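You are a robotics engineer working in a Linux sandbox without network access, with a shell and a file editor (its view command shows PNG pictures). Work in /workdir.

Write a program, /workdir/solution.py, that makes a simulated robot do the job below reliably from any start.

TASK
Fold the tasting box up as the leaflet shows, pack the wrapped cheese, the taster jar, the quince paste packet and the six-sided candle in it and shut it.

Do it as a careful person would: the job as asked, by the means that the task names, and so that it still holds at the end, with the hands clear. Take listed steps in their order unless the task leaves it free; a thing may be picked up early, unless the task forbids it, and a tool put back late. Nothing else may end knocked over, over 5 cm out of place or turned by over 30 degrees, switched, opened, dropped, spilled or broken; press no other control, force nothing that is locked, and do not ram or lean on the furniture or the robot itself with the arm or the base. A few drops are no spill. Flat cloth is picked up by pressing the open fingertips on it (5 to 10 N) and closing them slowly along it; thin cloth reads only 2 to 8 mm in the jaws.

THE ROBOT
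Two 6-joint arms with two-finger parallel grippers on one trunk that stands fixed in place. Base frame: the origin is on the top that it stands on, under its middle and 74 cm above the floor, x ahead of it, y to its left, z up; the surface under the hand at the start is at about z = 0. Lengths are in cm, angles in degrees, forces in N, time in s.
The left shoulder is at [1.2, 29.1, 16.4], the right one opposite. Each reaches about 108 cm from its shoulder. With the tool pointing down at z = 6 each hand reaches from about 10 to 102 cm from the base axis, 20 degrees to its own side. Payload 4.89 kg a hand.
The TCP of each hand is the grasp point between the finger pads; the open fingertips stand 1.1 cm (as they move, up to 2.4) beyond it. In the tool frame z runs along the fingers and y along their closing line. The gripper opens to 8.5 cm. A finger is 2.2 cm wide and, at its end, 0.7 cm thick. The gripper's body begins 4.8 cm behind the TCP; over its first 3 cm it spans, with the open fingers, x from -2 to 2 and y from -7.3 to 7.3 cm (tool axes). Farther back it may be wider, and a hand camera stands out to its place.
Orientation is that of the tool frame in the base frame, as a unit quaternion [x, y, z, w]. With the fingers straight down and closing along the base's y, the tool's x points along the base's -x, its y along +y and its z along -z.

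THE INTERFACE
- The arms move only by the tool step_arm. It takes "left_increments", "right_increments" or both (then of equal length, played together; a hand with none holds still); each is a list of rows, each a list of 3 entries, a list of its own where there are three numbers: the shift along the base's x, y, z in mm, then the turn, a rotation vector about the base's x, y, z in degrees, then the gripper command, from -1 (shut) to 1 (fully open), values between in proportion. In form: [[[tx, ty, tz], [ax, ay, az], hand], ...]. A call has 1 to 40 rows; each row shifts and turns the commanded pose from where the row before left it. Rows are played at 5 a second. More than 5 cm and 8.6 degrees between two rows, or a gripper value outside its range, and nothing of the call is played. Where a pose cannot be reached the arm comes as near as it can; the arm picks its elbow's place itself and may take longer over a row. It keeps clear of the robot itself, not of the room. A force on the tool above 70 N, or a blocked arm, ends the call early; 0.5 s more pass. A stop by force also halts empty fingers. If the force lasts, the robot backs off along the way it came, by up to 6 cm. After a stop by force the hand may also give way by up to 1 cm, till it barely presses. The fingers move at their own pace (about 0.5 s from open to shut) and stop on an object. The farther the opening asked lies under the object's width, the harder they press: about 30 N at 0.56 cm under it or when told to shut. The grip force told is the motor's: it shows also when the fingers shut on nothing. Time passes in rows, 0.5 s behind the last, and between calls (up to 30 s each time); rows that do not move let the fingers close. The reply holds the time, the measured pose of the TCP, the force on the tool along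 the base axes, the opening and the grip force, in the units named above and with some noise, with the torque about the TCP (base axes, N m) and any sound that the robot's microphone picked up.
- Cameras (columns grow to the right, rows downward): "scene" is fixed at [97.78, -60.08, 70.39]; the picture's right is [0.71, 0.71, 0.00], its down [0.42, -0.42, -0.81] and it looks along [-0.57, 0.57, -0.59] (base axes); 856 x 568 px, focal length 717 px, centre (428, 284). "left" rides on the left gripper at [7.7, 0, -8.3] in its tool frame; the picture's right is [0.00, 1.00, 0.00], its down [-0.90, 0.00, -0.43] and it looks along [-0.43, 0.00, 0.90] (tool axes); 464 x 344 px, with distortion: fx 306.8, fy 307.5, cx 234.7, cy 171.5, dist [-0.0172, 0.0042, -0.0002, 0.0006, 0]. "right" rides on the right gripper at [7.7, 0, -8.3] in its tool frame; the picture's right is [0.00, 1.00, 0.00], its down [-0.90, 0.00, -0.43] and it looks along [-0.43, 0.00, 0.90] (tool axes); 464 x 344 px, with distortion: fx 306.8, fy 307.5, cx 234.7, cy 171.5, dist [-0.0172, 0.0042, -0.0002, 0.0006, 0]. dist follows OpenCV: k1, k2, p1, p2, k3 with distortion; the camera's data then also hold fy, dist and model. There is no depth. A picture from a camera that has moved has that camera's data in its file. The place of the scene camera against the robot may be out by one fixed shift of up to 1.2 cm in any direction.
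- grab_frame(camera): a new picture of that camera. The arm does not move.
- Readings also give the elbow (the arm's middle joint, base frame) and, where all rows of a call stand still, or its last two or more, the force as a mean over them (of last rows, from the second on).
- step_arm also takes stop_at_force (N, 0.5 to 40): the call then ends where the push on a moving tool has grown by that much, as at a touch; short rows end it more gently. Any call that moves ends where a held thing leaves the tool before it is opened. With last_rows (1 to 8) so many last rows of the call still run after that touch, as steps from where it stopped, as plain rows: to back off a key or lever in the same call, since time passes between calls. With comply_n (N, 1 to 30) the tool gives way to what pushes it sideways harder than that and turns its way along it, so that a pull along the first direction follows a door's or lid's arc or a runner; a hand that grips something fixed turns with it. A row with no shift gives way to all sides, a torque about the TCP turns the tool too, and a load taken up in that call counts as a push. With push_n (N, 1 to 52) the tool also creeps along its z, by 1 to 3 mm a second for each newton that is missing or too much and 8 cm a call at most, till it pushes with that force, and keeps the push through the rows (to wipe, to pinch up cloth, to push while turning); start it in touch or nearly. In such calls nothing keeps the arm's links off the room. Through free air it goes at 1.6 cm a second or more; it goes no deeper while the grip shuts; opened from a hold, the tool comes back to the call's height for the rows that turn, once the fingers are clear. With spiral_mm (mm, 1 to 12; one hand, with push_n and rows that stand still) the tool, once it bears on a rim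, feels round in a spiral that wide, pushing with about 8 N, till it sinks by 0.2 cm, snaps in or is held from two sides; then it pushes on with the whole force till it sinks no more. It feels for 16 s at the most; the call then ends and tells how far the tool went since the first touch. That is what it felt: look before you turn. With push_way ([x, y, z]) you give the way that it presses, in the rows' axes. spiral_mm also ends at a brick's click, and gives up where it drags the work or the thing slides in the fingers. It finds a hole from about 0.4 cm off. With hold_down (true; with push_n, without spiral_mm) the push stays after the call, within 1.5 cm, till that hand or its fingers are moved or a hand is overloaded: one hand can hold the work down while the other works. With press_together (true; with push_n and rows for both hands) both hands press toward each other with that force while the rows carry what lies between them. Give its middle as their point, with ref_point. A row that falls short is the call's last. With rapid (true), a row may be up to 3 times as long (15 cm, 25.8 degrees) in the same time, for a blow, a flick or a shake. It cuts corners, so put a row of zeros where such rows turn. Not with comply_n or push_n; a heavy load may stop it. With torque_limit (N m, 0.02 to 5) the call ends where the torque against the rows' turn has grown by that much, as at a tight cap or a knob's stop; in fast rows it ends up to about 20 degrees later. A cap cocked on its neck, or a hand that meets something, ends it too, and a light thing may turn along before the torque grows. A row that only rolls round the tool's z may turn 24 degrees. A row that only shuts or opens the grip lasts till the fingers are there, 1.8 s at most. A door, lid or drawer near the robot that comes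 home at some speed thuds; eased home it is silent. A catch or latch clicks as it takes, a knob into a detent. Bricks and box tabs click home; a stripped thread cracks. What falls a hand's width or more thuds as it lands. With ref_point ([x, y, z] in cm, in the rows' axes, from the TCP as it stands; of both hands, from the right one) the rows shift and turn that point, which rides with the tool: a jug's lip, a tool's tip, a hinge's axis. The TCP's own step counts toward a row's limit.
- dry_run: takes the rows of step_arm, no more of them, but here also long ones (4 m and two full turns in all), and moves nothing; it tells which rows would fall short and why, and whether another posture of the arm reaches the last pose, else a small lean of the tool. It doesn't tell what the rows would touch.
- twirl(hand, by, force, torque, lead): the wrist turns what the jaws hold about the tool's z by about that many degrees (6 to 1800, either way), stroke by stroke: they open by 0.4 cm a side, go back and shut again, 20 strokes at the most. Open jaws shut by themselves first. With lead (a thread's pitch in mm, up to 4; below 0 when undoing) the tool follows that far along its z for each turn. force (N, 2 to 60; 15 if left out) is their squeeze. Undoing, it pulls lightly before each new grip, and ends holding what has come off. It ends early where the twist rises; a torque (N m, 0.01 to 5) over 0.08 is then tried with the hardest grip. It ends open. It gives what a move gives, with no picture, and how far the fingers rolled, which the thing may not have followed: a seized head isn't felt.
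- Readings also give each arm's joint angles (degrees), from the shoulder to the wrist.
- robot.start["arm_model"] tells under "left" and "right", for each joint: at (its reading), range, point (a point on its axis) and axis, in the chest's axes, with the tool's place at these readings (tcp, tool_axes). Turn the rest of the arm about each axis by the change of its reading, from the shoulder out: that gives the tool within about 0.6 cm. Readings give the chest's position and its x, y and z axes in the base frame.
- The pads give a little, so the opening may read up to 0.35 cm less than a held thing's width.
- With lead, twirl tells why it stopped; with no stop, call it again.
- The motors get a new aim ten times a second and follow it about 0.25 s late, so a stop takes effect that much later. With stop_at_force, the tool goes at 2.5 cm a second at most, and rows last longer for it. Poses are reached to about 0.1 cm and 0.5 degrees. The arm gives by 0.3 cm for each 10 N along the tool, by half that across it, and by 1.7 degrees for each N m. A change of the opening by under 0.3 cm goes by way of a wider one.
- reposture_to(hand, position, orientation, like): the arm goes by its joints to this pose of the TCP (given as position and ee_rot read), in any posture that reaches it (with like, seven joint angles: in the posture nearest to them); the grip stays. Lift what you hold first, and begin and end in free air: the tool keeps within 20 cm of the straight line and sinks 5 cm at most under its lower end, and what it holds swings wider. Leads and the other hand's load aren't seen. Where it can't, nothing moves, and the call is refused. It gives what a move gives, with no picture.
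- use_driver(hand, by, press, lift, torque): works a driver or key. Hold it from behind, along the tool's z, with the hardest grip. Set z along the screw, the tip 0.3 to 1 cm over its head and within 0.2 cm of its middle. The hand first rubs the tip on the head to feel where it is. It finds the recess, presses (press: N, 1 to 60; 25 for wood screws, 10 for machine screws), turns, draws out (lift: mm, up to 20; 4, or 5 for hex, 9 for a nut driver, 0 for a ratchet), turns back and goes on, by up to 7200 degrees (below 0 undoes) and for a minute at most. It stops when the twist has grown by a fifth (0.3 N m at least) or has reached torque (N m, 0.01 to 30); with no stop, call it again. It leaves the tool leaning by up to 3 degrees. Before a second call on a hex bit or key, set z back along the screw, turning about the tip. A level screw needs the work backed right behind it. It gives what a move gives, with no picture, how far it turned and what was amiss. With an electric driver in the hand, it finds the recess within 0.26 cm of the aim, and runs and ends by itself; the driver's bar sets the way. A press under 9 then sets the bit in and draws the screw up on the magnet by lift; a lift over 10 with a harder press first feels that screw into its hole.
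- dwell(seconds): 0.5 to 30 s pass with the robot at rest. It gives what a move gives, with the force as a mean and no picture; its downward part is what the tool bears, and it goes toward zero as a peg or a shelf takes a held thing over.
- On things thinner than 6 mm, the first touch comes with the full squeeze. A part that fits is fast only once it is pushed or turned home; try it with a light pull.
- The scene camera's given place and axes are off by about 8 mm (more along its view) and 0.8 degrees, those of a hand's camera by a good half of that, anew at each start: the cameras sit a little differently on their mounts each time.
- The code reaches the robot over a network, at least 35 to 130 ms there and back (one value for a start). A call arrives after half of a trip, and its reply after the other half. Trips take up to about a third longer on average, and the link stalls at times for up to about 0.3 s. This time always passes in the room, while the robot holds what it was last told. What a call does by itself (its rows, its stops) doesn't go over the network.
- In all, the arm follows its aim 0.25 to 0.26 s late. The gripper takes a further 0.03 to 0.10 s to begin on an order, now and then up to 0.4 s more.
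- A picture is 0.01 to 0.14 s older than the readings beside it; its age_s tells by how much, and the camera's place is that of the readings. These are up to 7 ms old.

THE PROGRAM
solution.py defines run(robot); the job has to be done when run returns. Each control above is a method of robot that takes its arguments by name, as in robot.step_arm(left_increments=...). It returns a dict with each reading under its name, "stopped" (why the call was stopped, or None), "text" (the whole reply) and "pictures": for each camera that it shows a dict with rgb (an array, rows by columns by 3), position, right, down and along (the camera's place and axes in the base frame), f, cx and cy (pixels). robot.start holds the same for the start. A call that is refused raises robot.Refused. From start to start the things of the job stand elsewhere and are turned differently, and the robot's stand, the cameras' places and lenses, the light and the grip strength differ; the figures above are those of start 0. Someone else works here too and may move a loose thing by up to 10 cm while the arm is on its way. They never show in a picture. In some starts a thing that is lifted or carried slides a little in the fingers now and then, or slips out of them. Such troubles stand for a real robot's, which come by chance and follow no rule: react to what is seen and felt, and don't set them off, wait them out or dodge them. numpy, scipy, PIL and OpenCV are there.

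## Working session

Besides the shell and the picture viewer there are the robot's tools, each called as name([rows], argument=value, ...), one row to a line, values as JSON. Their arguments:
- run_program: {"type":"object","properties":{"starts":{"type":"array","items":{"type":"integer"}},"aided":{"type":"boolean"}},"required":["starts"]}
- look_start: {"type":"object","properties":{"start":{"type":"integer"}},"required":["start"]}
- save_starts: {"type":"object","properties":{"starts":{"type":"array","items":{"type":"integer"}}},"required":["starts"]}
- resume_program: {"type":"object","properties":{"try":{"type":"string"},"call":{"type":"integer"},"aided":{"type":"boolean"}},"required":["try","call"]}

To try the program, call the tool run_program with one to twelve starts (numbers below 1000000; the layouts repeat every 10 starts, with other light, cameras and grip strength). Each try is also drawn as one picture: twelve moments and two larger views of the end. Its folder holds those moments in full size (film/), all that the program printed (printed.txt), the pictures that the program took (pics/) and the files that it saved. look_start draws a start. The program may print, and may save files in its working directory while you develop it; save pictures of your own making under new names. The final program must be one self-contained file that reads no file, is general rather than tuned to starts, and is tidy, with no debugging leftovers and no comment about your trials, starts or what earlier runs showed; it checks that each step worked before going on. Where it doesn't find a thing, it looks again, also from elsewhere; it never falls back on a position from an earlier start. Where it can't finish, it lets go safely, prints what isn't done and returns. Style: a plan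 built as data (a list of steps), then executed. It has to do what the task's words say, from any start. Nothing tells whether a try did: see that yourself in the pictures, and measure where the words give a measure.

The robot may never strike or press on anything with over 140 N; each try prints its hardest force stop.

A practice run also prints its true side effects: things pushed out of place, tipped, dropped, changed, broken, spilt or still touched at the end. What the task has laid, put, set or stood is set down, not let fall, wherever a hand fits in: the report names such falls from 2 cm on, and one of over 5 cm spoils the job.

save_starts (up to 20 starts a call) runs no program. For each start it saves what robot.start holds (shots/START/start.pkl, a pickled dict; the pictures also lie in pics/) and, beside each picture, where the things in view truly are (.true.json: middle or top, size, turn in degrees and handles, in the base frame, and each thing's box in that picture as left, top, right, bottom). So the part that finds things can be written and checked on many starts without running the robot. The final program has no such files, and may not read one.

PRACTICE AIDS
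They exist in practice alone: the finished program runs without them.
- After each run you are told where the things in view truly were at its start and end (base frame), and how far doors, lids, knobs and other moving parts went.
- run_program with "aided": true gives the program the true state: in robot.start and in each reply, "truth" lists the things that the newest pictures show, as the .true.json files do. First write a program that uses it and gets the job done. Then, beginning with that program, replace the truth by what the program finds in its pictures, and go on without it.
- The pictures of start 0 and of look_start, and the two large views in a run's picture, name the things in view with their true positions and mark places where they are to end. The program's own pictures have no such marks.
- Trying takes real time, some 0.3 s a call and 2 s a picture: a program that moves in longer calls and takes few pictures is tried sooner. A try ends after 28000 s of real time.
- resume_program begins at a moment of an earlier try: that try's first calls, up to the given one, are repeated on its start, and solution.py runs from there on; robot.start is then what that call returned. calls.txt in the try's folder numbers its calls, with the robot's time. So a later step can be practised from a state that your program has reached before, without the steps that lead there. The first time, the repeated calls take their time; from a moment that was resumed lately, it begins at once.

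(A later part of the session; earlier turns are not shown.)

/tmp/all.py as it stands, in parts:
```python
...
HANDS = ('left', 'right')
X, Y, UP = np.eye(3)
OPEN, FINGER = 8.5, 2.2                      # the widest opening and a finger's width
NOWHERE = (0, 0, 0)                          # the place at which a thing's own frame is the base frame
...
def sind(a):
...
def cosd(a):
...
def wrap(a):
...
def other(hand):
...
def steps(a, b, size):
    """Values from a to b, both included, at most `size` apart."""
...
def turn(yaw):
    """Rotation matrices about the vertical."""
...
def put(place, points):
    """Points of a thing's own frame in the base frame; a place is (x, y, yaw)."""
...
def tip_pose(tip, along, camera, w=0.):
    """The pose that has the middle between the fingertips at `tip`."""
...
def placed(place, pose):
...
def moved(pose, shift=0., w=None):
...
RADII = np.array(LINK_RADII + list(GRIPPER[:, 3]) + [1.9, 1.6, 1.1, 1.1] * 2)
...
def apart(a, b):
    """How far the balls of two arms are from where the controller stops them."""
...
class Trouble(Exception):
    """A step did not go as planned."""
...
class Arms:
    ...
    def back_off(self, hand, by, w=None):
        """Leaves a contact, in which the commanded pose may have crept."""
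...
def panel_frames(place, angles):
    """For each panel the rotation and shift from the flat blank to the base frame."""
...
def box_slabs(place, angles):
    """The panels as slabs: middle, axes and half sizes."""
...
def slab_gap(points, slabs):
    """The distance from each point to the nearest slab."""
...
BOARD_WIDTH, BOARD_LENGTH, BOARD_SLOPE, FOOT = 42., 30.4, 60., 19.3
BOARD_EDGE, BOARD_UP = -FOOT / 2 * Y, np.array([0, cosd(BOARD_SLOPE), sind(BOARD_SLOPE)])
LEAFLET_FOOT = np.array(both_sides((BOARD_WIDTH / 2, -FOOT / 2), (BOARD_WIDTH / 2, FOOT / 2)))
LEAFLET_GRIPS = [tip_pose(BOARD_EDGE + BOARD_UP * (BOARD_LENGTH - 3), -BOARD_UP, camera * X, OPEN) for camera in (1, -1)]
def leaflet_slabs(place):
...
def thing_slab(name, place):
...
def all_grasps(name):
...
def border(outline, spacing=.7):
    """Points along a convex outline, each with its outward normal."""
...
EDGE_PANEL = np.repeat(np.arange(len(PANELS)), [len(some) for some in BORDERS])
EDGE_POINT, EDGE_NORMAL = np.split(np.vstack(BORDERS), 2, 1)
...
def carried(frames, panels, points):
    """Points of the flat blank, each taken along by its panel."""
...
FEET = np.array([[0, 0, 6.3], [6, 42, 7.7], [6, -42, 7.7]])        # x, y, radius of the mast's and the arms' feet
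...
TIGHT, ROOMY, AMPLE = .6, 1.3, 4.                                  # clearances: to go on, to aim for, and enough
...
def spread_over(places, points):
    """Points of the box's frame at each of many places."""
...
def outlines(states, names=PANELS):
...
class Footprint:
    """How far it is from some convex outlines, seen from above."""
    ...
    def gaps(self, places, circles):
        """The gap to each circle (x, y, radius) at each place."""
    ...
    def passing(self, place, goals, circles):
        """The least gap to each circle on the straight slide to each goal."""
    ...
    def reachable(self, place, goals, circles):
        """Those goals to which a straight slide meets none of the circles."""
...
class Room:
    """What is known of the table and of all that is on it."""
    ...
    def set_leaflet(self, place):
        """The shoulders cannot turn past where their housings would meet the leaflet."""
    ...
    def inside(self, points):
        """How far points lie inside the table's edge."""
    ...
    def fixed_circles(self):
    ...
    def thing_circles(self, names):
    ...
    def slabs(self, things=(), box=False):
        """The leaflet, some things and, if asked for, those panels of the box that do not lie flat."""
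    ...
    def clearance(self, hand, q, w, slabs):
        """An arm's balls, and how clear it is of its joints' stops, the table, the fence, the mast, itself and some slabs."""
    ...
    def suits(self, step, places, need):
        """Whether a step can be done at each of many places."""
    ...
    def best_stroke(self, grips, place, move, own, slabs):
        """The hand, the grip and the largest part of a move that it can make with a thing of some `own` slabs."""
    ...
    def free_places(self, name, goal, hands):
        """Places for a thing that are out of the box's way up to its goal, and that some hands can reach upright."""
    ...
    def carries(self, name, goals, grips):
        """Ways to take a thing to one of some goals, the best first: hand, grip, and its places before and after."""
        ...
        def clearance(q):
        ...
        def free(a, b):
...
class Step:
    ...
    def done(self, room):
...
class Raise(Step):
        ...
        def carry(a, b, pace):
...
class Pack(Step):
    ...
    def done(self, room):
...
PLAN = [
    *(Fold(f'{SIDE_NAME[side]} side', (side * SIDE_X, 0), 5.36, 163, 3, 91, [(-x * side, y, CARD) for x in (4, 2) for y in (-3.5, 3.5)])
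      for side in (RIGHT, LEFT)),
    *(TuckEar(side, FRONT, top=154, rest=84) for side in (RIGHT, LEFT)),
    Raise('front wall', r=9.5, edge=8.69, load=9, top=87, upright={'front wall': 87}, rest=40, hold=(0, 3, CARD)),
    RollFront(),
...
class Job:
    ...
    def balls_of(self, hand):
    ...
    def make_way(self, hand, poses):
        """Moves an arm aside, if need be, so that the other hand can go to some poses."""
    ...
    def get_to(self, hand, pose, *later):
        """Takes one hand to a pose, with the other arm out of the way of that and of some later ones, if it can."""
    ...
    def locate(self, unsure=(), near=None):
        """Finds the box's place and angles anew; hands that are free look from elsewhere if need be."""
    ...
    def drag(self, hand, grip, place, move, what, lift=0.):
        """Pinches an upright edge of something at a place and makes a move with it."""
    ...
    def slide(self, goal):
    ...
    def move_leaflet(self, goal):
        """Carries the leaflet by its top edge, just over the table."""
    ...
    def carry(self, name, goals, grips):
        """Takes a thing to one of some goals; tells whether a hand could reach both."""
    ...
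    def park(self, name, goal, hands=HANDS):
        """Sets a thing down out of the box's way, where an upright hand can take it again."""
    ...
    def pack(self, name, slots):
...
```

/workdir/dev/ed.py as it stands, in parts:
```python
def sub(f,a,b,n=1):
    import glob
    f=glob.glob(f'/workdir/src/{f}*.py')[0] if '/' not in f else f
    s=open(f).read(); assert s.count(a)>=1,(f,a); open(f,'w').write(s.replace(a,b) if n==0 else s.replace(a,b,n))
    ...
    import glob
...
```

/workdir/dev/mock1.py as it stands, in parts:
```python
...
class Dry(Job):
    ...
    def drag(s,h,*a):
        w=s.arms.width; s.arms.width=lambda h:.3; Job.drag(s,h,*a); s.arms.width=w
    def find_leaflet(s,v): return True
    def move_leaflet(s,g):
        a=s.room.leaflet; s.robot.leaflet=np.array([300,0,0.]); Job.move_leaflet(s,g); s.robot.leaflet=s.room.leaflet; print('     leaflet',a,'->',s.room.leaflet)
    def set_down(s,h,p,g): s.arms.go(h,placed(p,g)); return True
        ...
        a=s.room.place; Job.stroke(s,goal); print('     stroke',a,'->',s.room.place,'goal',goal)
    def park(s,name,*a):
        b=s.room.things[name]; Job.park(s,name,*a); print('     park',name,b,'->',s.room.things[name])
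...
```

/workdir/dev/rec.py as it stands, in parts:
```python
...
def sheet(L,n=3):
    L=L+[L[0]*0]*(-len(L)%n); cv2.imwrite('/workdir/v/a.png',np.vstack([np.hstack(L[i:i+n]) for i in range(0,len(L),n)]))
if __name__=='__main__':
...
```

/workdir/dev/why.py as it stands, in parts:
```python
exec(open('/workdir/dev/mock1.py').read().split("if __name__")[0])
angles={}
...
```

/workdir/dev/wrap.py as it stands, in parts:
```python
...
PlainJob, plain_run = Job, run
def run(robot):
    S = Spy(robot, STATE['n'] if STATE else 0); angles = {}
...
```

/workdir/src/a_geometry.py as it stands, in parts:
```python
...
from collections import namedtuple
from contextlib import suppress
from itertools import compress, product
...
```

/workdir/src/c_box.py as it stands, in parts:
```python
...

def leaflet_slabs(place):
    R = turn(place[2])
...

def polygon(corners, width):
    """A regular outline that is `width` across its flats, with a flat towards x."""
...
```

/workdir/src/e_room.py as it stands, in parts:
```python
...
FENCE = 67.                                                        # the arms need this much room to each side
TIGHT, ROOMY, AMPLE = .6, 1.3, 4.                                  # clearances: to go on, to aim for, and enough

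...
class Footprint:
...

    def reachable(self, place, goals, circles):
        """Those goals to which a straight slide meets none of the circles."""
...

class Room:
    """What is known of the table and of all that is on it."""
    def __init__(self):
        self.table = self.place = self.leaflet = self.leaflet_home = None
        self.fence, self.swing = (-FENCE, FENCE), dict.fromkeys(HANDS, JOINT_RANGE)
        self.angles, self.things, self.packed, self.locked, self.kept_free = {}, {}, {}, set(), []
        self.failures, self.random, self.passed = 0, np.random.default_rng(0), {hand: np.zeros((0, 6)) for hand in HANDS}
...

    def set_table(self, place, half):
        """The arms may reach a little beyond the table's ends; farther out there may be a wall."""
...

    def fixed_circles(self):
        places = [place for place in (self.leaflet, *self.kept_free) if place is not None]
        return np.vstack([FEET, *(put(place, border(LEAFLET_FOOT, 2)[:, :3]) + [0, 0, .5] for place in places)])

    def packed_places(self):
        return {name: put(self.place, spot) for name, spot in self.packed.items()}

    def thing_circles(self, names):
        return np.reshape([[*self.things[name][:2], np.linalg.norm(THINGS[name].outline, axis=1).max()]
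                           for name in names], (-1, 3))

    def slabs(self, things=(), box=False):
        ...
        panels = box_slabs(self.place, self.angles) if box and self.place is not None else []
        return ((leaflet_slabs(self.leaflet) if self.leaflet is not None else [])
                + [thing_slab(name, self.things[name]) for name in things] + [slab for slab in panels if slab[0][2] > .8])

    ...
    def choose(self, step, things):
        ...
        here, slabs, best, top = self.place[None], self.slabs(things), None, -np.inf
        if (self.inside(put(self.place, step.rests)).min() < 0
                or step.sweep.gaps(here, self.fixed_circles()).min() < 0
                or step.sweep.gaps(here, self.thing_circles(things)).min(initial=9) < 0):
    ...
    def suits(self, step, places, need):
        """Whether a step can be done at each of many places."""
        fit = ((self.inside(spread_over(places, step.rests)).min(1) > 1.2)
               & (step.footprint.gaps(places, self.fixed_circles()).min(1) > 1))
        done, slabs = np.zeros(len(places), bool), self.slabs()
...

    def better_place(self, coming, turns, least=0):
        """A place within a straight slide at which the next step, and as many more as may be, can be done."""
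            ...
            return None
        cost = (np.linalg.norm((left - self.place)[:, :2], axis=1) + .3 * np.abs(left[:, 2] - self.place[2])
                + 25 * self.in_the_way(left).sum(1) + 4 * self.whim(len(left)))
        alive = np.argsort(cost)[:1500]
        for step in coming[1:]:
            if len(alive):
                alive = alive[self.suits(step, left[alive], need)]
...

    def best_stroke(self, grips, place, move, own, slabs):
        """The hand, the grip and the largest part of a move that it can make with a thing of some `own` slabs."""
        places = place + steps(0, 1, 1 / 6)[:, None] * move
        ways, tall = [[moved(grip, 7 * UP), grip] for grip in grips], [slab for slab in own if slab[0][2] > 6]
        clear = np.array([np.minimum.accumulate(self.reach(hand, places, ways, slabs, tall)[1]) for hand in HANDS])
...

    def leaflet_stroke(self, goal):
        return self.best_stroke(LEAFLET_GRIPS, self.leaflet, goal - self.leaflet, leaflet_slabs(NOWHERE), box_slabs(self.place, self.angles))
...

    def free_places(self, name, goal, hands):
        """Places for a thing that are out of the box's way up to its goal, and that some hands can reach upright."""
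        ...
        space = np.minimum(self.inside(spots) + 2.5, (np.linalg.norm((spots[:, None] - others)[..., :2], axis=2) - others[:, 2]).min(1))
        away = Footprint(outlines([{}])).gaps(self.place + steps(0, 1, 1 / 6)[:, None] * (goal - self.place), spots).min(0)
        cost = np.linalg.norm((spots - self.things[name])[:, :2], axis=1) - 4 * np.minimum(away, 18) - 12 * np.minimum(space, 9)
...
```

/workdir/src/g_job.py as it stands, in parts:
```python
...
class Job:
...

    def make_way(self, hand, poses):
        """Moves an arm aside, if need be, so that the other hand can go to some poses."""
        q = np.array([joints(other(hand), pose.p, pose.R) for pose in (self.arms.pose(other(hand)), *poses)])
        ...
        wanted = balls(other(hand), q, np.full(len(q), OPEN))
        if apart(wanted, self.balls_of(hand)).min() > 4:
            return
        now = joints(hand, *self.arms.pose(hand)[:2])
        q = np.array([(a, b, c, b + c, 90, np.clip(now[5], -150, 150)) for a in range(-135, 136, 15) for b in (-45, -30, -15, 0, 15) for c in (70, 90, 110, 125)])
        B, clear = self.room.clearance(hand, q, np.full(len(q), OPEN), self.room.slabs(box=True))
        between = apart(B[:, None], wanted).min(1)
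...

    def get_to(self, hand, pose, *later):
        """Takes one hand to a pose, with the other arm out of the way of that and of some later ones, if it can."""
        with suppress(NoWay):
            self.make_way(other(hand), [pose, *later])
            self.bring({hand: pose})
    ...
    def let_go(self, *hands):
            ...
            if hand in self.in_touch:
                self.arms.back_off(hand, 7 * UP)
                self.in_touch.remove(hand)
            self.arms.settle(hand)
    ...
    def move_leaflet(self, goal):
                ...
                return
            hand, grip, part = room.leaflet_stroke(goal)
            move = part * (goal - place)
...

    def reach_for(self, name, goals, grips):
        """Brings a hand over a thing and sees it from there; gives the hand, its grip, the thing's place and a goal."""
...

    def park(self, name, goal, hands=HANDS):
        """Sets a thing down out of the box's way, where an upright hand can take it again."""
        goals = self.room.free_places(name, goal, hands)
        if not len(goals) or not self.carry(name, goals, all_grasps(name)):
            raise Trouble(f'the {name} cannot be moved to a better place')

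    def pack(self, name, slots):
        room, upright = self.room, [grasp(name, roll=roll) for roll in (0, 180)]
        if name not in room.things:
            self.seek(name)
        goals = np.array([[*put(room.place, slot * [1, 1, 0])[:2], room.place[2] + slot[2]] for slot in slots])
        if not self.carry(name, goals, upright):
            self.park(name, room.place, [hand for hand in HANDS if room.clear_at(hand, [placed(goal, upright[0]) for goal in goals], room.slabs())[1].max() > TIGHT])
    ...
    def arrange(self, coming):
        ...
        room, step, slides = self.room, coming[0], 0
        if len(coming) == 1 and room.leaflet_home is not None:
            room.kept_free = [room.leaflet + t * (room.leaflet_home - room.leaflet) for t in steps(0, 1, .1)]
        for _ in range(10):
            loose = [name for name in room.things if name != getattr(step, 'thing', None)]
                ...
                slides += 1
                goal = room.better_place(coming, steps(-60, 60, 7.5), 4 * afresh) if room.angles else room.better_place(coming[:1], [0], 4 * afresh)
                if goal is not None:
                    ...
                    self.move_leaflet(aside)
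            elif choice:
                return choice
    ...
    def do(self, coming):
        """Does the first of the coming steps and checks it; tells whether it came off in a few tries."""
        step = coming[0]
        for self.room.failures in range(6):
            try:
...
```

```bash
cd /workdir; cp -r src /tmp/src_0045; cat > /tmp/p.py <<'EOF'
exec(open('/workdir/dev/ed.py').read())
sub('a_','from contextlib import suppress','from contextlib import contextmanager, suppress')
# leaflet slabs with lift and a margin
between('c_','def leaflet_slabs','def polygon','''def leaflet_slabs(place, lift=0.):
    """The board, with a margin, its foot and its prop."""
    R = turn(place[2])
    board = R @ np.column_stack([X, BOARD_UP, np.cross(X, BOARD_UP)])
    return [(put(place, BOARD_EDGE + BOARD_UP * BOARD_LENGTH / 2 + lift * UP), board,
             np.array([BOARD_WIDTH / 2, BOARD_LENGTH / 2, .3]) + .4),
            (put(place, lift * UP), R, np.array([BOARD_WIDTH / 2, FOOT / 2, .5])),
            (put(place, [0, 3.4, 7 + lift]), R, np.array([1, 5, 7]))]


''')
sub('e_','''TIGHT, ROOMY''','''GONE = np.array([999., 0, 0])                                      # a place at which nothing is in the way
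TIGHT, ROOMY''')
between('e_','    def reachable(','class Room','''    def free(self, place, goals, circles):
        """For each goal, whether a straight slide to it meets none of the circles."""
        least = np.minimum(self.gaps(place[None], circles) - .3, .6)
        return (self.passing(place, goals, circles) >= least).all(1)


LEAFLET_PRINT = Footprint([LEAFLET_FOOT])


''')
sub('e_','''        self.table = self.place = self.leaflet = self.leaflet_home = None
''','''        self.table = self.place = self.leaflet_home = None
        self.leaflet = GONE
''')
sub('e_','''    def set_table(''','''    @contextmanager
    def supposing(self, leaflet):
        """Takes the leaflet to stand elsewhere for a while."""
        known = self.leaflet
        self.set_leaflet(leaflet)
        try:
            yield
        finally:
            self.set_leaflet(known)

    def set_table(''')
between('e_','    def fixed_circles','    def packed_places','''    def fixed_circles(self):
        foot = border(LEAFLET_FOOT, 2)[:, :3]
        return np.vstack([FEET, *(put(place, foot) + .5 * UP for place in (self.leaflet, *self.kept_free))])

    def box_circles(self, above=-1):
        """The box's edges, as far as they are above some height."""
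        edges = carried(panel_frames(self.place, self.angles), EDGE_PANEL, EDGE_POINT)[::3]
        return edges[edges[:, 2] > above] * [1, 1, 0]

''')
sub('e_','''        return ((leaflet_slabs(self.leaflet) if self.leaflet is not None else [])
                + [thing_slab(name, self.things[name]) for name in things] + [slab for slab in panels if slab[0][2] > .8])''',
'''        return (leaflet_slabs(self.leaflet) + [thing_slab(name, self.things[name]) for name in things]
                + [slab for slab in panels if slab[0][2] > .8])''')
sub('e_','step.rests)).min() < 0','step.rests)).min() < -.6')
sub('e_','''step.rests)).min(1) > 1.2)
               &''','''step.rests)).min(1) > need - .9)
               &''')
between('e_','    def better_place','        cost = (np.linalg.norm((left','''    def good_places(self, step, least=0):
        """Places, some `least` way off but within a slide, at which a step can be done, and with how much room."""
        turns = steps(-60, 60, 7.5) if self.angles else [0]
        moves = np.array(list(product(range(-24, 37, 2), range(-42, 43, 3), turns)))
        goals = self.place + moves[np.linalg.norm(moves[:, :2], axis=1) >= least]
        goals = goals[self.inside(spread_over(goals, step.rests)).min(1) > 0]
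        goals = goals[Footprint(outlines([self.angles])).free(self.place, goals, self.fixed_circles())]
        for need in (ROOMY + .8, ROOMY + .2, TIGHT + .3):
            left = goals[self.suits(step, goals, need)] if len(goals) else goals
            if len(left) >= 8:
                break
        return left, need

    def better_place(self, coming, least=0):
        """A place at which the next step, and as many more as may be, can be done; None if there is none."""
        left, need = self.good_places(coming[0], least)
        if not len(left):
            return None
''')
sub('e_','        for step in coming[1:]:\n','        for step in coming[1:] if self.angles else ():\n')
sub('e_','''    def best_stroke(self, grips, place, move, own, slabs):''','''    def best_stroke(self, grips, place, move, own, slabs, lift=0.):''')
sub('e_','[[moved(grip, 7 * UP), grip] for grip in grips], [slab','[[moved(grip, max(7, lift) * UP), grip] for grip in grips], [slab')
between('e_','    def leaflet_stroke','    def free_places','''    def leaflet_lifts(self, goals):
        """Just off the table where the leaflet's straight way to a goal is free, else over the things and the box."""
        circles = np.vstack([self.thing_circles(self.things), self.box_circles()]) + UP
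        return np.where(LEAFLET_PRINT.free(self.leaflet, goals, circles), .8, 10)

    def leaflet_stroke(self, goal):
        """The hand, the grip, the part of the way to a goal that it can carry the leaflet, and how high."""
        lift = self.leaflet_lifts(goal[None])[0]
        own, box = leaflet_slabs(NOWHERE) + leaflet_slabs(NOWHERE, lift), box_slabs(self.place, self.angles)
        return *self.best_stroke(LEAFLET_GRIPS, self.leaflet, goal - self.leaflet, own, box, lift), lift

    def leaflet_aside(self, works):
        """A place for the leaflet at which something works, within one stroke of where it is and of its home."""
        home, foot = self.leaflet if self.leaflet_home is None else self.leaflet_home, LEAFLET_PRINT
        goals = home + np.array(list(product(range(-40, 41, 4), range(-70, 71, 5), [0])))
        goals = goals[self.inside(spread_over(goals, border(LEAFLET_FOOT, 9)[:, :3])).min(1) > 2]
        goals = goals[(foot.gaps(goals, np.vstack([self.thing_circles(self.things), self.box_circles()])).min(1) > 1.6)
                      & foot.free(self.leaflet, goals, np.vstack([FEET, self.box_circles(6.5)]) + UP)
                      & foot.free(home, goals, FEET + UP)]
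        off_stage = foot.gaps(goals, np.array([[34, -12, 0], [34, 12, 0]])).sum(1)
        cost = np.linalg.norm((goals - home)[:, :2], axis=1) / 2 + 4 * self.leaflet_lifts(goals) - off_stage
        for goal in goals[np.argsort(cost)]:
            if self.leaflet_stroke(goal)[2] == 1:
                with self.supposing(goal):
                    if self.leaflet_stroke(home)[2] == 1 and works():
                        return goal
        return None

''')
sub('e_','away = Footprint(outlines([{}])).gaps','away = Footprint(outlines([self.angles])).gaps')

# job
sub('g_','''    def make_way(self, hand, poses):
        """Moves an arm aside, if need be, so that the other hand can go to some poses."""''','''    def make_way(self, hand, poses, swept=()):
        """Moves an arm aside, if need be, so that the other hand can go to some poses and sweep some slabs."""''')
sub('g_','''        if apart(wanted, self.balls_of(hand)).min() > 4:
            return
''','''        here = self.balls_of(hand)
        if apart(wanted, here).min() > 4 and (slab_gap(here, swept) - RADII)[2:].min() > 2:
            return
''')
sub('g_','self.room.clearance(hand, q, np.full(len(q), OPEN), self.room.slabs(box=True))','self.room.clearance(hand, q, np.full(len(q), OPEN), [*self.room.slabs(box=True), *swept])')
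sub('g_','''    def get_to(self, hand, pose, *later):''','''    def get_to(self, hand, pose, *later, swept=()):''')
sub('g_','self.make_way(other(hand), [pose, *later])','self.make_way(other(hand), [pose, *later], swept)')
between('g_','            hand, grip, part = room.leaflet_stroke(goal)','                self.arms.back_off(hand, 7 * UP)\n                room.set_leaflet','''            hand, grip, part, lift = room.leaflet_stroke(goal)
            move = part * (goal - place)
            later = [placed(place + t * move, grip) for t in (0, .5, 1)]
            swept = [slab for t in steps(0, 1, .1) for up in (0, lift) for slab in leaflet_slabs(place + t * move, up)]
            if not part or not self.get_to(hand, placed(place, moved(grip, 7 * UP)), *later, swept=swept):
                break
            try:
                self.drag(hand, grip, place, move, 'the leaflet', lift)
''')
sub('g_','''    def reach_for(''','''    def make_room(self, works):
        """Moves the leaflet aside so that something works; tells whether there was such a place for it."""
        room = self.room
        goal = room.leaflet_aside(works)
        if goal is not None:
            room.leaflet_home = room.leaflet if room.leaflet_home is None else room.leaflet_home
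            self.move_leaflet(goal)
        return goal is not None

    def room_for(self, step):
        """Moves the leaflet aside if that gives the box a place for a step; tells whether it did."""
        room = self.room
        with room.supposing(GONE):
            places, need = room.good_places(step)
        places, box = room.random.permutation(places)[:300], Footprint(outlines([room.angles]))

        def works():
            return (box.free(room.place, places, room.fixed_circles()) & room.suits(step, places, need)).any()

        return len(places) > 0 and self.make_room(works)

    def reach_for(''')
between('g_','    def park(','    def pack(','''    def park(self, name, goal, hands=HANDS):
        """Sets a thing down out of the box's way, where one of some hands can take it again upright."""
        room, grips = self.room, all_grasps(name)

        def works():
            goals = room.free_places(name, goal, hands)
            return len(goals) and room.carries(name, goals, grips)

        if not (works() or self.make_room(works)) or not self.carry(name, room.free_places(name, goal, hands), grips):
            raise Trouble(f'the {name} cannot be moved to a better place')

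''')
between('g_','        if len(coming) == 1 and','        for _ in range(10):','''        if len(coming) == 1 and room.leaflet_home is not None:
            room.kept_free = [room.leaflet_home]
''')
between('g_','                goal = room.better_place(coming, steps','            elif choice:','''                goal = room.better_place(coming, 4 * afresh)
                if goal is not None:
                    self.slide(goal)
                elif not bare and self.room_for(step):
                    slides = 0
''')
between('g_','        step = coming[0]\n        for self.room.failures','def run(','''        step, known = coming[0], True
        for self.room.failures in range(7):
            try:
                if not known:
                    self.retreat()
                    self.locate(step.accepts)
                step.do(self, self.arrange(coming))
                self.locate(step.accepts)
                if step.done(self.room):
                    return True
                print(f'{step.name}: it did not stay')
                known = True
            except Trouble as trouble:
                print(f'{step.name}: {trouble}')
                known = False
        return False


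''')
EOF
python3 /tmp/p.py; grep -n "leaflet is\|leaflet is not\|\.leaflet\b" dev/wrap.py; cat dev/wrap.py; cat dev/mk.py
```

```text
52:        return dict(n=s.robot.n, table=r.table, fence=r.fence, leaflet=r.leaflet, place=r.place, angles=dict(r.angles), things=dict(r.things), packed=dict(r.packed), leaflet_home=r.leaflet_home, locked=set(r.locked), fixes=dict(s.fixes))
73:        s.record('leaflet', views); ok = Job.find_leaflet(s, views); L = s.room.leaflet
91:        s.fixes.update(STATE['fixes']); s.room.set_leaflet(s.room.leaflet)


# ================================================================ DEV WRAPPER
import pickle, time, traceback, inspect
np.set_printoptions(precision=2, suppress=True, linewidth=200)
TN = {'cheese': 'wrapped cheese', 'jar': 'taster jar', 'quince paste': 'quince paste packet', 'candle': 'six-sided candle'}
PN = {n: 'tasting box ' + n.replace('wing', 'lid wing').replace('flap', 'lid flap') for n in PANELS if n != 'base'}
AB = {n: ''.join(w[0] for w in n.split()) if ' ' in n else n for n in PANELS}
def fl(v, d=1): return '(' + ','.join(f'{x:.{d}f}' for x in v) + ')'
class Spy:
    def __init__(s, robot, n=0):
        s.r, s.start, s.Refused, s.n, s.grabs, s.T, s.job, s.old = robot, robot.start, robot.Refused, n, 0, {}, None, {}
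        s.f = open('log.txt', 'w'); s.clock = robot.start.get('clock', 0); s.eat(robot.start)
    def log(s, *a): print(*a, file=s.f, flush=True)
    def eat(s, r):
        s.clock = r.get('clock', s.clock)
        for o in r.get('truth') or []: s.T[o['name']] = dict(o, n=s.n)
    def angles(s, age=1e9): return {n: s.T[t]['now'] for n, t in PN.items() if t in s.T and 'now' in s.T[t] and s.n - s.T[t]['n'] <= age}
    def place(s):
        b = s.T.get('tasting box')
        if not b: return None
        A, B = [(0, 0)], [b['centre'][:2]]
        for n, at in (('front wall', (0, FRONT_Y)), ('back wall', (0, BACK_Y)), ('right side', (SIDE_X, 0)), ('left side', (-SIDE_X, 0))):
            if PN[n] in s.T and s.T[PN[n]]['n'] == b['n'] and 'pivot' in s.T[PN[n]]: A.append(at); B.append(s.T[PN[n]]['pivot'][:2])
        if len(A) < 3: return np.array([*b['centre'][:2], b['yaw']])
        A, B = np.array(A) @ [1, 1j], np.array(B) @ [1, 1j]; z = ((B - B.mean()) * np.conj(A - A.mean())).sum(); z /= abs(z); c = B.mean() - z * A.mean()
        return np.array([c.real, c.imag, np.degrees(np.angle(z))])
    def grab_frame(s, **k):
        r = s.r.grab_frame(**k); s.n += 1; s.grabs += 1; s.eat(r); return r
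    def step_arm(s, **k):
        r = s.r.step_arm(**k); s.n += 1; s.eat(r); P = s.place(); P = np.zeros(3) if P is None else P
        who = [f'{f.function}' for f in inspect.stack(0)[1:8] if f.function not in ('play', 'go', 'shift', 'run', 'do', '<genexpr>')][:2]
        t = f'{s.n} {s.clock:.0f}s {"<".join(who)}'
        for h in HANDS:
            R = Rotation.from_quat(r[h + '_ee_rot']).as_matrix(); w = max(0, r[h + '_grip_width']); F = np.array(r[h + '_ft_force']) @ turn(P[2])
            if h + '_increments' in k: t += f' {h[0].upper()}{len(k[h + "_increments"])} tip{fl(take(P, np.array(r[h + "_position"]) + tip_length(w) * R[:, 2]), 2)} w{w:.2f} F{fl(F, 0)}'
            elif np.abs(F).max() > 3: t += f' {h[0]}F{fl(F, 0)}'
        now = {n: round(a) for n, a in s.angles().items()}; now['at'] = fl(P); now['tilt'] = s.T.get('tasting box', {}).get('tilt')
        for n, tn in {**TN, 'leaflet': 'leaflet'}.items():
            if tn in s.T: now[n] = fl([*s.T[tn]['centre'], s.T[tn]['yaw']]) + (f'tilt{s.T[tn]["tilt"]}' if s.T[tn].get('tilt') else '')
        t += ' | ' + ' '.join(f'{AB.get(n, n)}={a}' for n, a in now.items() if s.old.get(n, 0) != a); s.old = now
        s.log(t, ('STOP ' + r['stopped'][:110]) if r['stopped'] else '', ' '.join(re.findall(r'heard: (.*)', r['text']) + re.findall(r'row \d+: [^;]*; short by [^;)]*', r['text'])))
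        return r
class Dev(Job):
    records = []
    def look(s, *cameras):
        first = s.robot.grabs; views = Job.look(s, *cameras)
        for i, v in enumerate(views): v.tag = (first + i, v.camera, {h: tuple(s.arms.pose(h)) for h in HANDS})
        return views
    def state(s): 
        r = s.room
        return dict(n=s.robot.n, table=r.table, fence=r.fence, leaflet=r.leaflet, place=r.place, angles=dict(r.angles), things=dict(r.things), packed=dict(r.packed), leaflet_home=r.leaflet_home, locked=set(r.locked), fixes=dict(s.fixes))
    def record(s, kind, views, **k):
        s.records.append(dict(kind=kind, views=[v.tag for v in views], state=s.state(), T=dict(s.robot.T), true=(s.robot.place(), s.robot.angles()), **k))
        pickle.dump(s.records, open('records.pkl', 'wb'))
    def measure(s, views, unsure):
        s.record('measure', views, unsure=list(unsure)); t = time.process_time(); ok = Job.measure(s, views, unsure); S, r = s.robot, s.room
        P, A = S.place(), S.angles(3)
        if P is None: S.log('   SEE', ok, fl(r.place, 2), {AB[n]: round(a) for n, a in r.angles.items()}); return ok
        e = r.place - P; e[2] = wrap(e[2]); bad = {n: r.angles[n] - A[n] for n in r.angles if n in A and abs(r.angles[n] - A[n]) > 4}
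        S.log(f'   SEE#{len(s.records) - 1}', ok, 'err', fl(e, 2), ' '.join(f'{AB[n]}:{r.angles[n]:.0f}/{A[n]:.0f}' for n in bad), f'base {r.angles.get("base", 0):.0f} cpu {time.process_time() - t:.1f}')
        if HELP and (not ok or np.abs(e * [1, 1, .3]).max() > .35 or any(abs(b) > 20 and n in unsure for n, b in bad.items())):
            S.log('   HELPED'); r.place = r.place - e; r.angles.update({n: A[n] for n in [*r.angles, *unsure] if n in A}); return True
        return ok
    def find_thing(s, name, views, near=None):
        s.record('thing', views, name=name, near=near); ok = Job.find_thing(s, name, views, near); o = s.robot.T.get(TN[name])
        if o:
            P = np.array([*o['centre'][:2], o['yaw'] + 90 * (name == 'quince paste')]); p = THINGS[name].period; e = s.room.things.get(name, P + 99) - P; e[2] = (e[2] + p / 2) % p - p / 2
            s.robot.log(f'   THING#{len(s.records) - 1}', name, ok, 'err', fl(e, 2))
            if HELP and np.abs(e * [1, 1, .04 * (p > 15)]).max() > .5: s.robot.log('   HELPED'); s.room.things[name] = P; return True
        return ok
    def find_leaflet(s, views):
        s.record('leaflet', views); ok = Job.find_leaflet(s, views); L = s.room.leaflet
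        s.robot.log('   LEAFLET', ok, L is not None and fl(L)); return ok
    def arrange(s, coming):
        s.tries += 1
        if s.tries > 4: raise KeyboardInterrupt
        t = time.process_time(); c = Job.arrange(s, coming); s.robot.log(f'   CHOICE {c.hand} {c.how} {c.score:.1f} cpu {time.process_time() - t:.0f}'); return c
    def retreat(s):
        s.robot.log('   RETREAT', traceback.format_exc().strip().splitlines()[-1]); s.troubles = getattr(s, 'troubles', 0) + 1
        if s.troubles > TROUBLES: raise KeyboardInterrupt
        Job.retreat(s)
    def do(s, coming):
        i = len(PLAN) - len(coming); s.robot.log(f'== {i} {coming[0].name} at call {s.robot.n}'); s.record('step', [], i=i)
        if i >= UPTO: raise KeyboardInterrupt
        s.tries = 0; return Job.do(s, coming)
    def survey(s):
        if not STATE: return Job.survey(s)
        for k, v in STATE.items():
            if k in vars(s.room): setattr(s.room, k, v)
        s.fixes.update(STATE['fixes']); s.room.set_leaflet(s.room.leaflet)
        if FIRST > 5: s.room.locked = set(RollFront.leaves); s.room.angles.update(RollFront.leaves)
PlainJob, plain_run = Job, run
def run(robot):
    S = Spy(robot, STATE['n'] if STATE else 0); angles = {}
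    for step in PLAN: step.prepare(angles); angles = step.after
    job, coming = Dev(S), PLAN[FIRST:]
    try:
        job.survey()
        while coming and job.do(coming): del coming[0]
        if job.room.leaflet_home is not None and not coming: job.move_leaflet(job.room.leaflet_home)
    except KeyboardInterrupt: pass
    except Exception: S.log(traceback.format_exc()); print('EXC')
    S.log('LEFT', len(coming)); print('left', len(coming), 'clock', S.clock)
"""mk.py [HELP=1] [UPTO=n] [TROUBLES=n] [from=runs/NNN_startK:step] -> solution.py with the dev wrapper; mk.py final -> plain."""
import sys,glob,pickle,numpy as np
src=''.join(open(f).read() for f in sorted(glob.glob('/workdir/src/*.py')))
if sys.argv[1:]==['final']: open('/workdir/solution.py','w').write(src); sys.exit()
o=dict(HELP='0',UPTO='99',TROUBLES='7',FIRST='0',STATE='None'); o.update(a.split('=',1) for a in sys.argv[1:])
if 'from' in o:
    d,i=o.pop('from').split(':'); r=[r for r in pickle.load(open(f'/workdir/runs/{d}/records.pkl','rb')) if r['kind']=='step' and r['i']==int(i)][0]
    np.set_printoptions(precision=5); o['STATE']=repr(r['state']).replace('array(','np.array('); o['FIRST']=i; print('resume at call',r['state']['n'])
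extra=open(o.pop('extra')).read() if 'extra' in o else ''
open('/workdir/solution.py','w').write(src+open('/workdir/dev/wrap.py').read()+''.join(f'{k} = {v}\n' for k,v in o.items())+extra)
```

```bash
cd /workdir; cat > /tmp/p.py <<'EOF'
exec(open('/workdir/dev/ed.py').read())
sub('/workdir/dev/wrap.py',"s.robot.log('   RETREAT', traceback.format_exc().strip().splitlines()[-1]);","s.robot.log('   RETREAT');")
sub('/workdir/dev/wrap.py',"PlainJob, plain_run = Job, run\n","PlainJob, plain_run, say, SPIES = Job, run, print, []\ndef print(*a): say(*a); SPIES[0].log('   PRINT', *a)\n")
sub('/workdir/dev/wrap.py',"angles = {}\n    for step in PLAN: step.prepare","angles = {}; SPIES.append(S)\n    for step in PLAN: step.prepare")
sub('/workdir/dev/mock1.py',"s.robot.leaflet=s.room.leaflet; print('     leaflet',a,'->',s.room.leaflet)","s.robot.leaflet=s.room.leaflet; print('     leaflet',a,'->',s.room.leaflet)")
sub('/workdir/dev/mock1.py',"w=s.arms.width; s.arms.width=lambda h:.3;","w=s.arms.width; s.arms.width=lambda h:.3; a[-1]==10 and print('HIGH');")
EOF
python3 /tmp/p.py; time NT=0 timeout 570 bash dev/mocks.sh 5 8 25 31 48 53 58 60; python3 dev/ms.py 5 8 25 31 48 53 58 60; grep -h leaflet /tmp/mock_{5,8,25,31,48,53,58,60}.txt
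```

```text
5 R L R R R R1.9 p s R L R s R L R L L L L s L1.0(cpu46) LF s L(cpu27) LF <left 0 calls 365> t 969 noroute 7
8 LF s s L L s L L L s L R R s R R R R p L L p L L R s L1.4 LF <left 0 calls 387> t 1087 noroute 4
25 R1.8 L R s R1.0 R R1.7 p s R1.0{'arms': -0.1} s L L R L s L R R R R <fold the lid forward: there is no room for it> <TROUBLE Stop()> <left 2 calls 313> t 860 noroute 3
31 s L R s R R R p s R L L L L L L <HIGH> LF p L <HIGH> LF p L LF p L L s L L LF <left 0 calls 408> t 1104 noroute 2
48 LF p s s L1.7 L s L L L L R R R L L R p L L p R L R <shut the box: there is no room for it> <TROUBLE Stop()> <left 1 calls 342> t 971 noroute 5
53 p p s s L s R1.5 R s R1.7 R <roll the inner wall over and click its tabs home: there is no room for it> <TROUBLE Stop()> <left 13 calls 155> t 428 noroute 1
58 LF s s s s L R s L L L L R R R L L R R p L R L R <shut the box: there is no room for it> <TROUBLE Stop()> <left 1 calls 339> t 983 noroute 5
60 {'room right': -3.7} s L R p s L s R L L{'arms': -0.0} L s L1.6 L L s R L p L LF p L p L L s L1.7 s L0.9 LF <left 0 calls 417> t 1111 noroute 1
     leaflet [19.1 14.2 85. ] -> [31.1 34.2 85. ]
     leaflet [31.1 34.2 85. ] -> [19.1 14.2 85. ]
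     leaflet [ 39.9   3.7 -87. ] -> [ 51.9  23.7 -87. ]
     leaflet [ 51.9  23.7 -87. ] -> [ 39.9   3.7 -87. ]
     leaflet [ 20.1 -10.5  94.1] -> [ 28.1 -25.5  94.1]
     leaflet [ 28.1 -25.5  94.1] -> [ 24.1 -20.5  94.1]
     leaflet [ 24.1 -20.5  94.1] -> [ 24.1 -10.5  94.1]
     leaflet [ 24.1 -10.5  94.1] -> [ 20.1 -10.5  94.1]
     leaflet [ 40.1   3.1 -91.7] -> [ 52.1  58.1 -91.7]
     leaflet [ 37.3   8.2 -82.9] -> [ 49.3  63.2 -82.9]
     leaflet [15.9 -8.4 90.1] -> [19.9  1.6 90.1]
     leaflet [19.9  1.6 90.1] -> [15.9 -8.4 90.1]
real	3m34.519s
user	5m45.549s
sys	0m56.899s
```

```bash
cd /workdir; cat > /tmp/d.py <<'EOF'
exec(open('/workdir/dev/why.py').read())
I=[]
for k in map(int,sys.argv[1:]):
    r,i=failed(k); st=PLAN[i]; t=time.time()
    with r.supposing(GONE): P,need=r.good_places(st)
    P2,n2=r.good_places(st)
    print(k,i,r.place,r.leaflet,r.leaflet_home,len(P),need,len(P2),n2,time.time()-t)
    kf=r.kept_free; r.kept_free=[]
    with r.supposing(GONE): P3,n3=r.good_places(st)
    r.kept_free=kf
    I.append(draw(r,[(P3,(0,160,0),1),(P,(255,0,0),2)]+[(put(h,border(LEAFLET_FOOT,2)[:,:3]),(0,0,255),1) for h in [r.leaflet_home] if h is not None],title=str(k)))
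cv2.imwrite('/workdir/v/a.png',np.hstack(I))
EOF
python3 /tmp/d.py 25 48 58 53
```

```text
25 16 [ 40.3 -21.6   3.9] [14.9  3.  88.2] None 2489 2.1 0 0.8999999999999999 48.63995122909546
48 17 [  49.4   -0.6 -182.4] [ 52.1  58.1 -91.7] [ 40.1   3.1 -91.7] 0 0.8999999999999999 0 0.8999999999999999 0.7183873653411865
58 17 [  41.9    8.2 -174.1] [ 49.3  63.2 -82.9] [ 37.3   8.2 -82.9] 0 0.8999999999999999 0 0.8999999999999999 0.9583184719085693
53 5 [23.5 -0.6  1.4] [-29.9  21.1  95.9] None 0 0.8999999999999999 0 0.8999999999999999 0.706113338470459
```

View /workdir/v/a.png

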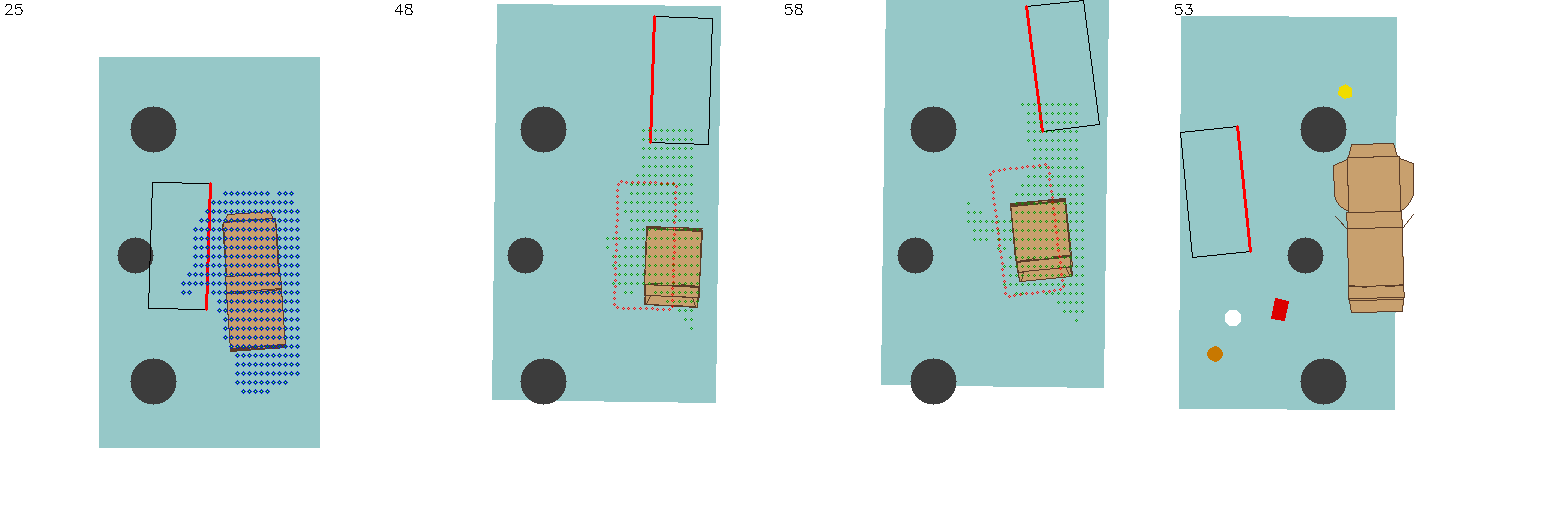

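```bash
cd /workdir; cat > /tmp/p.py <<'EOF'
exec(open('/workdir/dev/ed.py').read())
between('e_','    def fixed_circles','    def box_circles','''    def fixed_circles(self, step=None):
        """The robot's feet and the leaflet's; the box must not end where the leaflet has to go back to."""
        places = [self.leaflet] + [self.leaflet_home] * (self.leaflet_home is not None and step is PLAN[-1])
        return np.vstack([FEET, *(put(place, border(LEAFLET_FOOT, 2)[:, :3]) + .5 * UP for place in places)])

''')
sub('e_','step.sweep.gaps(here, self.fixed_circles())','step.sweep.gaps(here, self.fixed_circles(step))')
sub('e_','step.footprint.gaps(places, self.fixed_circles())','step.footprint.gaps(places, self.fixed_circles(step))')
sub('e_','self.angles, self.things, self.packed, self.locked, self.kept_free = {}, {}, {}, set(), []','self.angles, self.things, self.packed, self.locked = {}, {}, {}, set()')
between('g_','        if len(coming) == 1 and','        for _ in range(10):','')
EOF
python3 /tmp/p.py; (NT=0 bash dev/mocks.sh 48 58 > /dev/null 2>&1 &) ; cat > /tmp/d2.py <<'EOF'
exec(open('/workdir/dev/why.py').read())
r,i=failed(25); st=PLAN[i]
with r.supposing(GONE): P,need=r.good_places(st)
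places=r.random.permutation(P)[:300]; box=Footprint(outlines([r.angles]))
home,foot=r.leaflet,LEAFLET_PRINT; self=r
goals = home + np.array(list(product(range(-40, 41, 4), range(-70, 71, 5), [0])))
goals = goals[self.inside(spread_over(goals, border(LEAFLET_FOOT, 9)[:, :3])).min(1) > 2]; print(len(goals))
goals = goals[(foot.gaps(goals, np.vstack([self.thing_circles(self.things), self.box_circles()])).min(1) > 1.6)]; print(len(goals))
goals=goals[foot.free(self.leaflet, goals, np.vstack([FEET, self.box_circles(6.5)]) + UP)]; print(len(goals))
for g in goals:
    a=r.leaflet_stroke(g)
    with r.supposing(g): b=r.leaflet_stroke(home); print(g,a[0],a[2:],b[0],b[2:],r.swing['left'][0],r.swing['right'][0],box.free(r.place,places,r.fixed_circles()).sum(),r.suits(st,places,need).sum())
EOF
python3 /tmp/d2.py
```

```text
192
73
7
[ 14.9 -12.   88.2] left (np.float64(0.0), np.float64(0.8)) right (np.float64(0.3333333333333333), np.float64(0.8)) [-170.  170.] [ -2. 170.] 190 9
[14.9 -7.  88.2] left (np.float64(0.0), np.float64(0.8)) left (np.float64(0.0), np.float64(0.8)) [-170.  170.] [ -2. 170.] 194 9
[14.9 -2.  88.2] left (np.float64(0.0), np.float64(0.8)) left (np.float64(0.0), np.float64(0.8)) [-170.  170.] [ -5. 170.] 195 24
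[14.9  3.  88.2] left (np.float64(0.0), np.float64(0.8)) left (np.float64(0.0), np.float64(0.8)) [ -8. 170.] [-170.  170.] 195 0
[38.9 38.  88.2] left (np.float64(0.0), np.float64(10.0)) left (np.float64(0.0), np.float64(10.0)) [-170.  170.] [-170.  170.] 108 83
[42.9 38.  88.2] left (np.float64(0.0), np.float64(10.0)) left (np.float64(0.8333333333333334), np.float64(10.0)) [-170.  170.] [-170.  170.] 108 89
[46.9 38.  88.2] left (np.float64(0.0), np.float64(10.0)) left (np.float64(0.8333333333333334), np.float64(10.0)) [-170.  170.] [-170.  170.] 108 91
```

```bash
cd /workdir; cat > /tmp/p.py <<'EOF'
exec(open('/workdir/dev/ed.py').read())
between('c_','LEAFLET_GRIPS =','\n\n\ndef leaflet_slabs','''LEAFLET_GRIPS = [tip_pose(BOARD_EDGE + BOARD_UP * (BOARD_LENGTH - 3), side * sind(swing) - BOARD_UP * cosd(swing), side, OPEN)
                 for swing in (0, 20, 40) for side in (X, -X)]''')
EOF
python3 /tmp/p.py; python3 /tmp/d2.py; sleep 20; python3 dev/ms.py 48 58; grep -h leaflet /tmp/mock_{48,58}.txt
```

```text
192
73
7
[ 14.9 -12.   88.2] left (np.float64(1.0), np.float64(0.8)) left (np.float64(1.0), np.float64(0.8)) [-170.  170.] [ -2. 170.] 190 9
[14.9 -7.  88.2] left (np.float64(1.0), np.float64(0.8)) left (np.float64(1.0), np.float64(0.8)) [-170.  170.] [ -2. 170.] 194 9
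[14.9 -2.  88.2] right (np.float64(1.0), np.float64(0.8)) left (np.float64(1.0), np.float64(0.8)) [-170.  170.] [ -5. 170.] 195 24
[14.9  3.  88.2] right (np.float64(1.0), np.float64(0.8)) right (np.float64(1.0), np.float64(0.8)) [ -8. 170.] [-170.  170.] 195 0
[38.9 38.  88.2] right (np.float64(0.3333333333333333), np.float64(10.0)) left (np.float64(0.8333333333333334), np.float64(10.0)) [-170.  170.] [-170.  170.] 108 83
[42.9 38.  88.2] right (np.float64(0.3333333333333333), np.float64(10.0)) left (np.float64(0.8333333333333334), np.float64(10.0)) [-170.  170.] [-170.  170.] 108 89
[46.9 38.  88.2] right (np.float64(0.3333333333333333), np.float64(10.0)) left (np.float64(0.8333333333333334), np.float64(10.0)) [-170.  170.] [-170.  170.] 108 91
48 LF p s s L1.7 L s L L L L R R R L L R p R L p R L R s L1.3 LF <left 0 calls 378> t 1047 noroute 3
58 LF s s s s L R s L L L L R R R L L R L p L L L R s R <HIGH> LF <left 0 calls 375> t 1026 noroute 7
     leaflet [ 40.1   3.1 -91.7] -> [ 52.1  58.1 -91.7]
     leaflet [ 52.1  58.1 -91.7] -> [ 40.1   3.1 -91.7]
     leaflet [ 37.3   8.2 -82.9] -> [ 49.3  63.2 -82.9]
     leaflet [ 49.3  63.2 -82.9] -> [ 37.3   8.2 -82.9]
```

```bash
cd /workdir
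cat > /tmp/x_high.py <<'EOF'
Room.leaflet_lifts = lambda s, goals: np.full(len(goals), 10.)
def do(s, coming):
    if s.room.leaflet[0] < 18.5: LEAFLET_GRIPS[:] = LEAFLET_GRIPS[4:]
    s.robot.log('== 0 leaflet test'); print(s.make_room(lambda: True), s.room.leaflet_home, s.room.leaflet)
    s.move_leaflet(s.room.leaflet_home); print(s.room.leaflet)
    raise KeyboardInterrupt
Dev.do = do
EOF
python3 dev/mk.py extra=/tmp/x_high.py; (NT=0 bash dev/mocks.sh 0 1 2 3 4 5 6 7 8 9 25 31 38 60 61 65 68 > /dev/null 2>&1 &)
```

```text
(no output)
```

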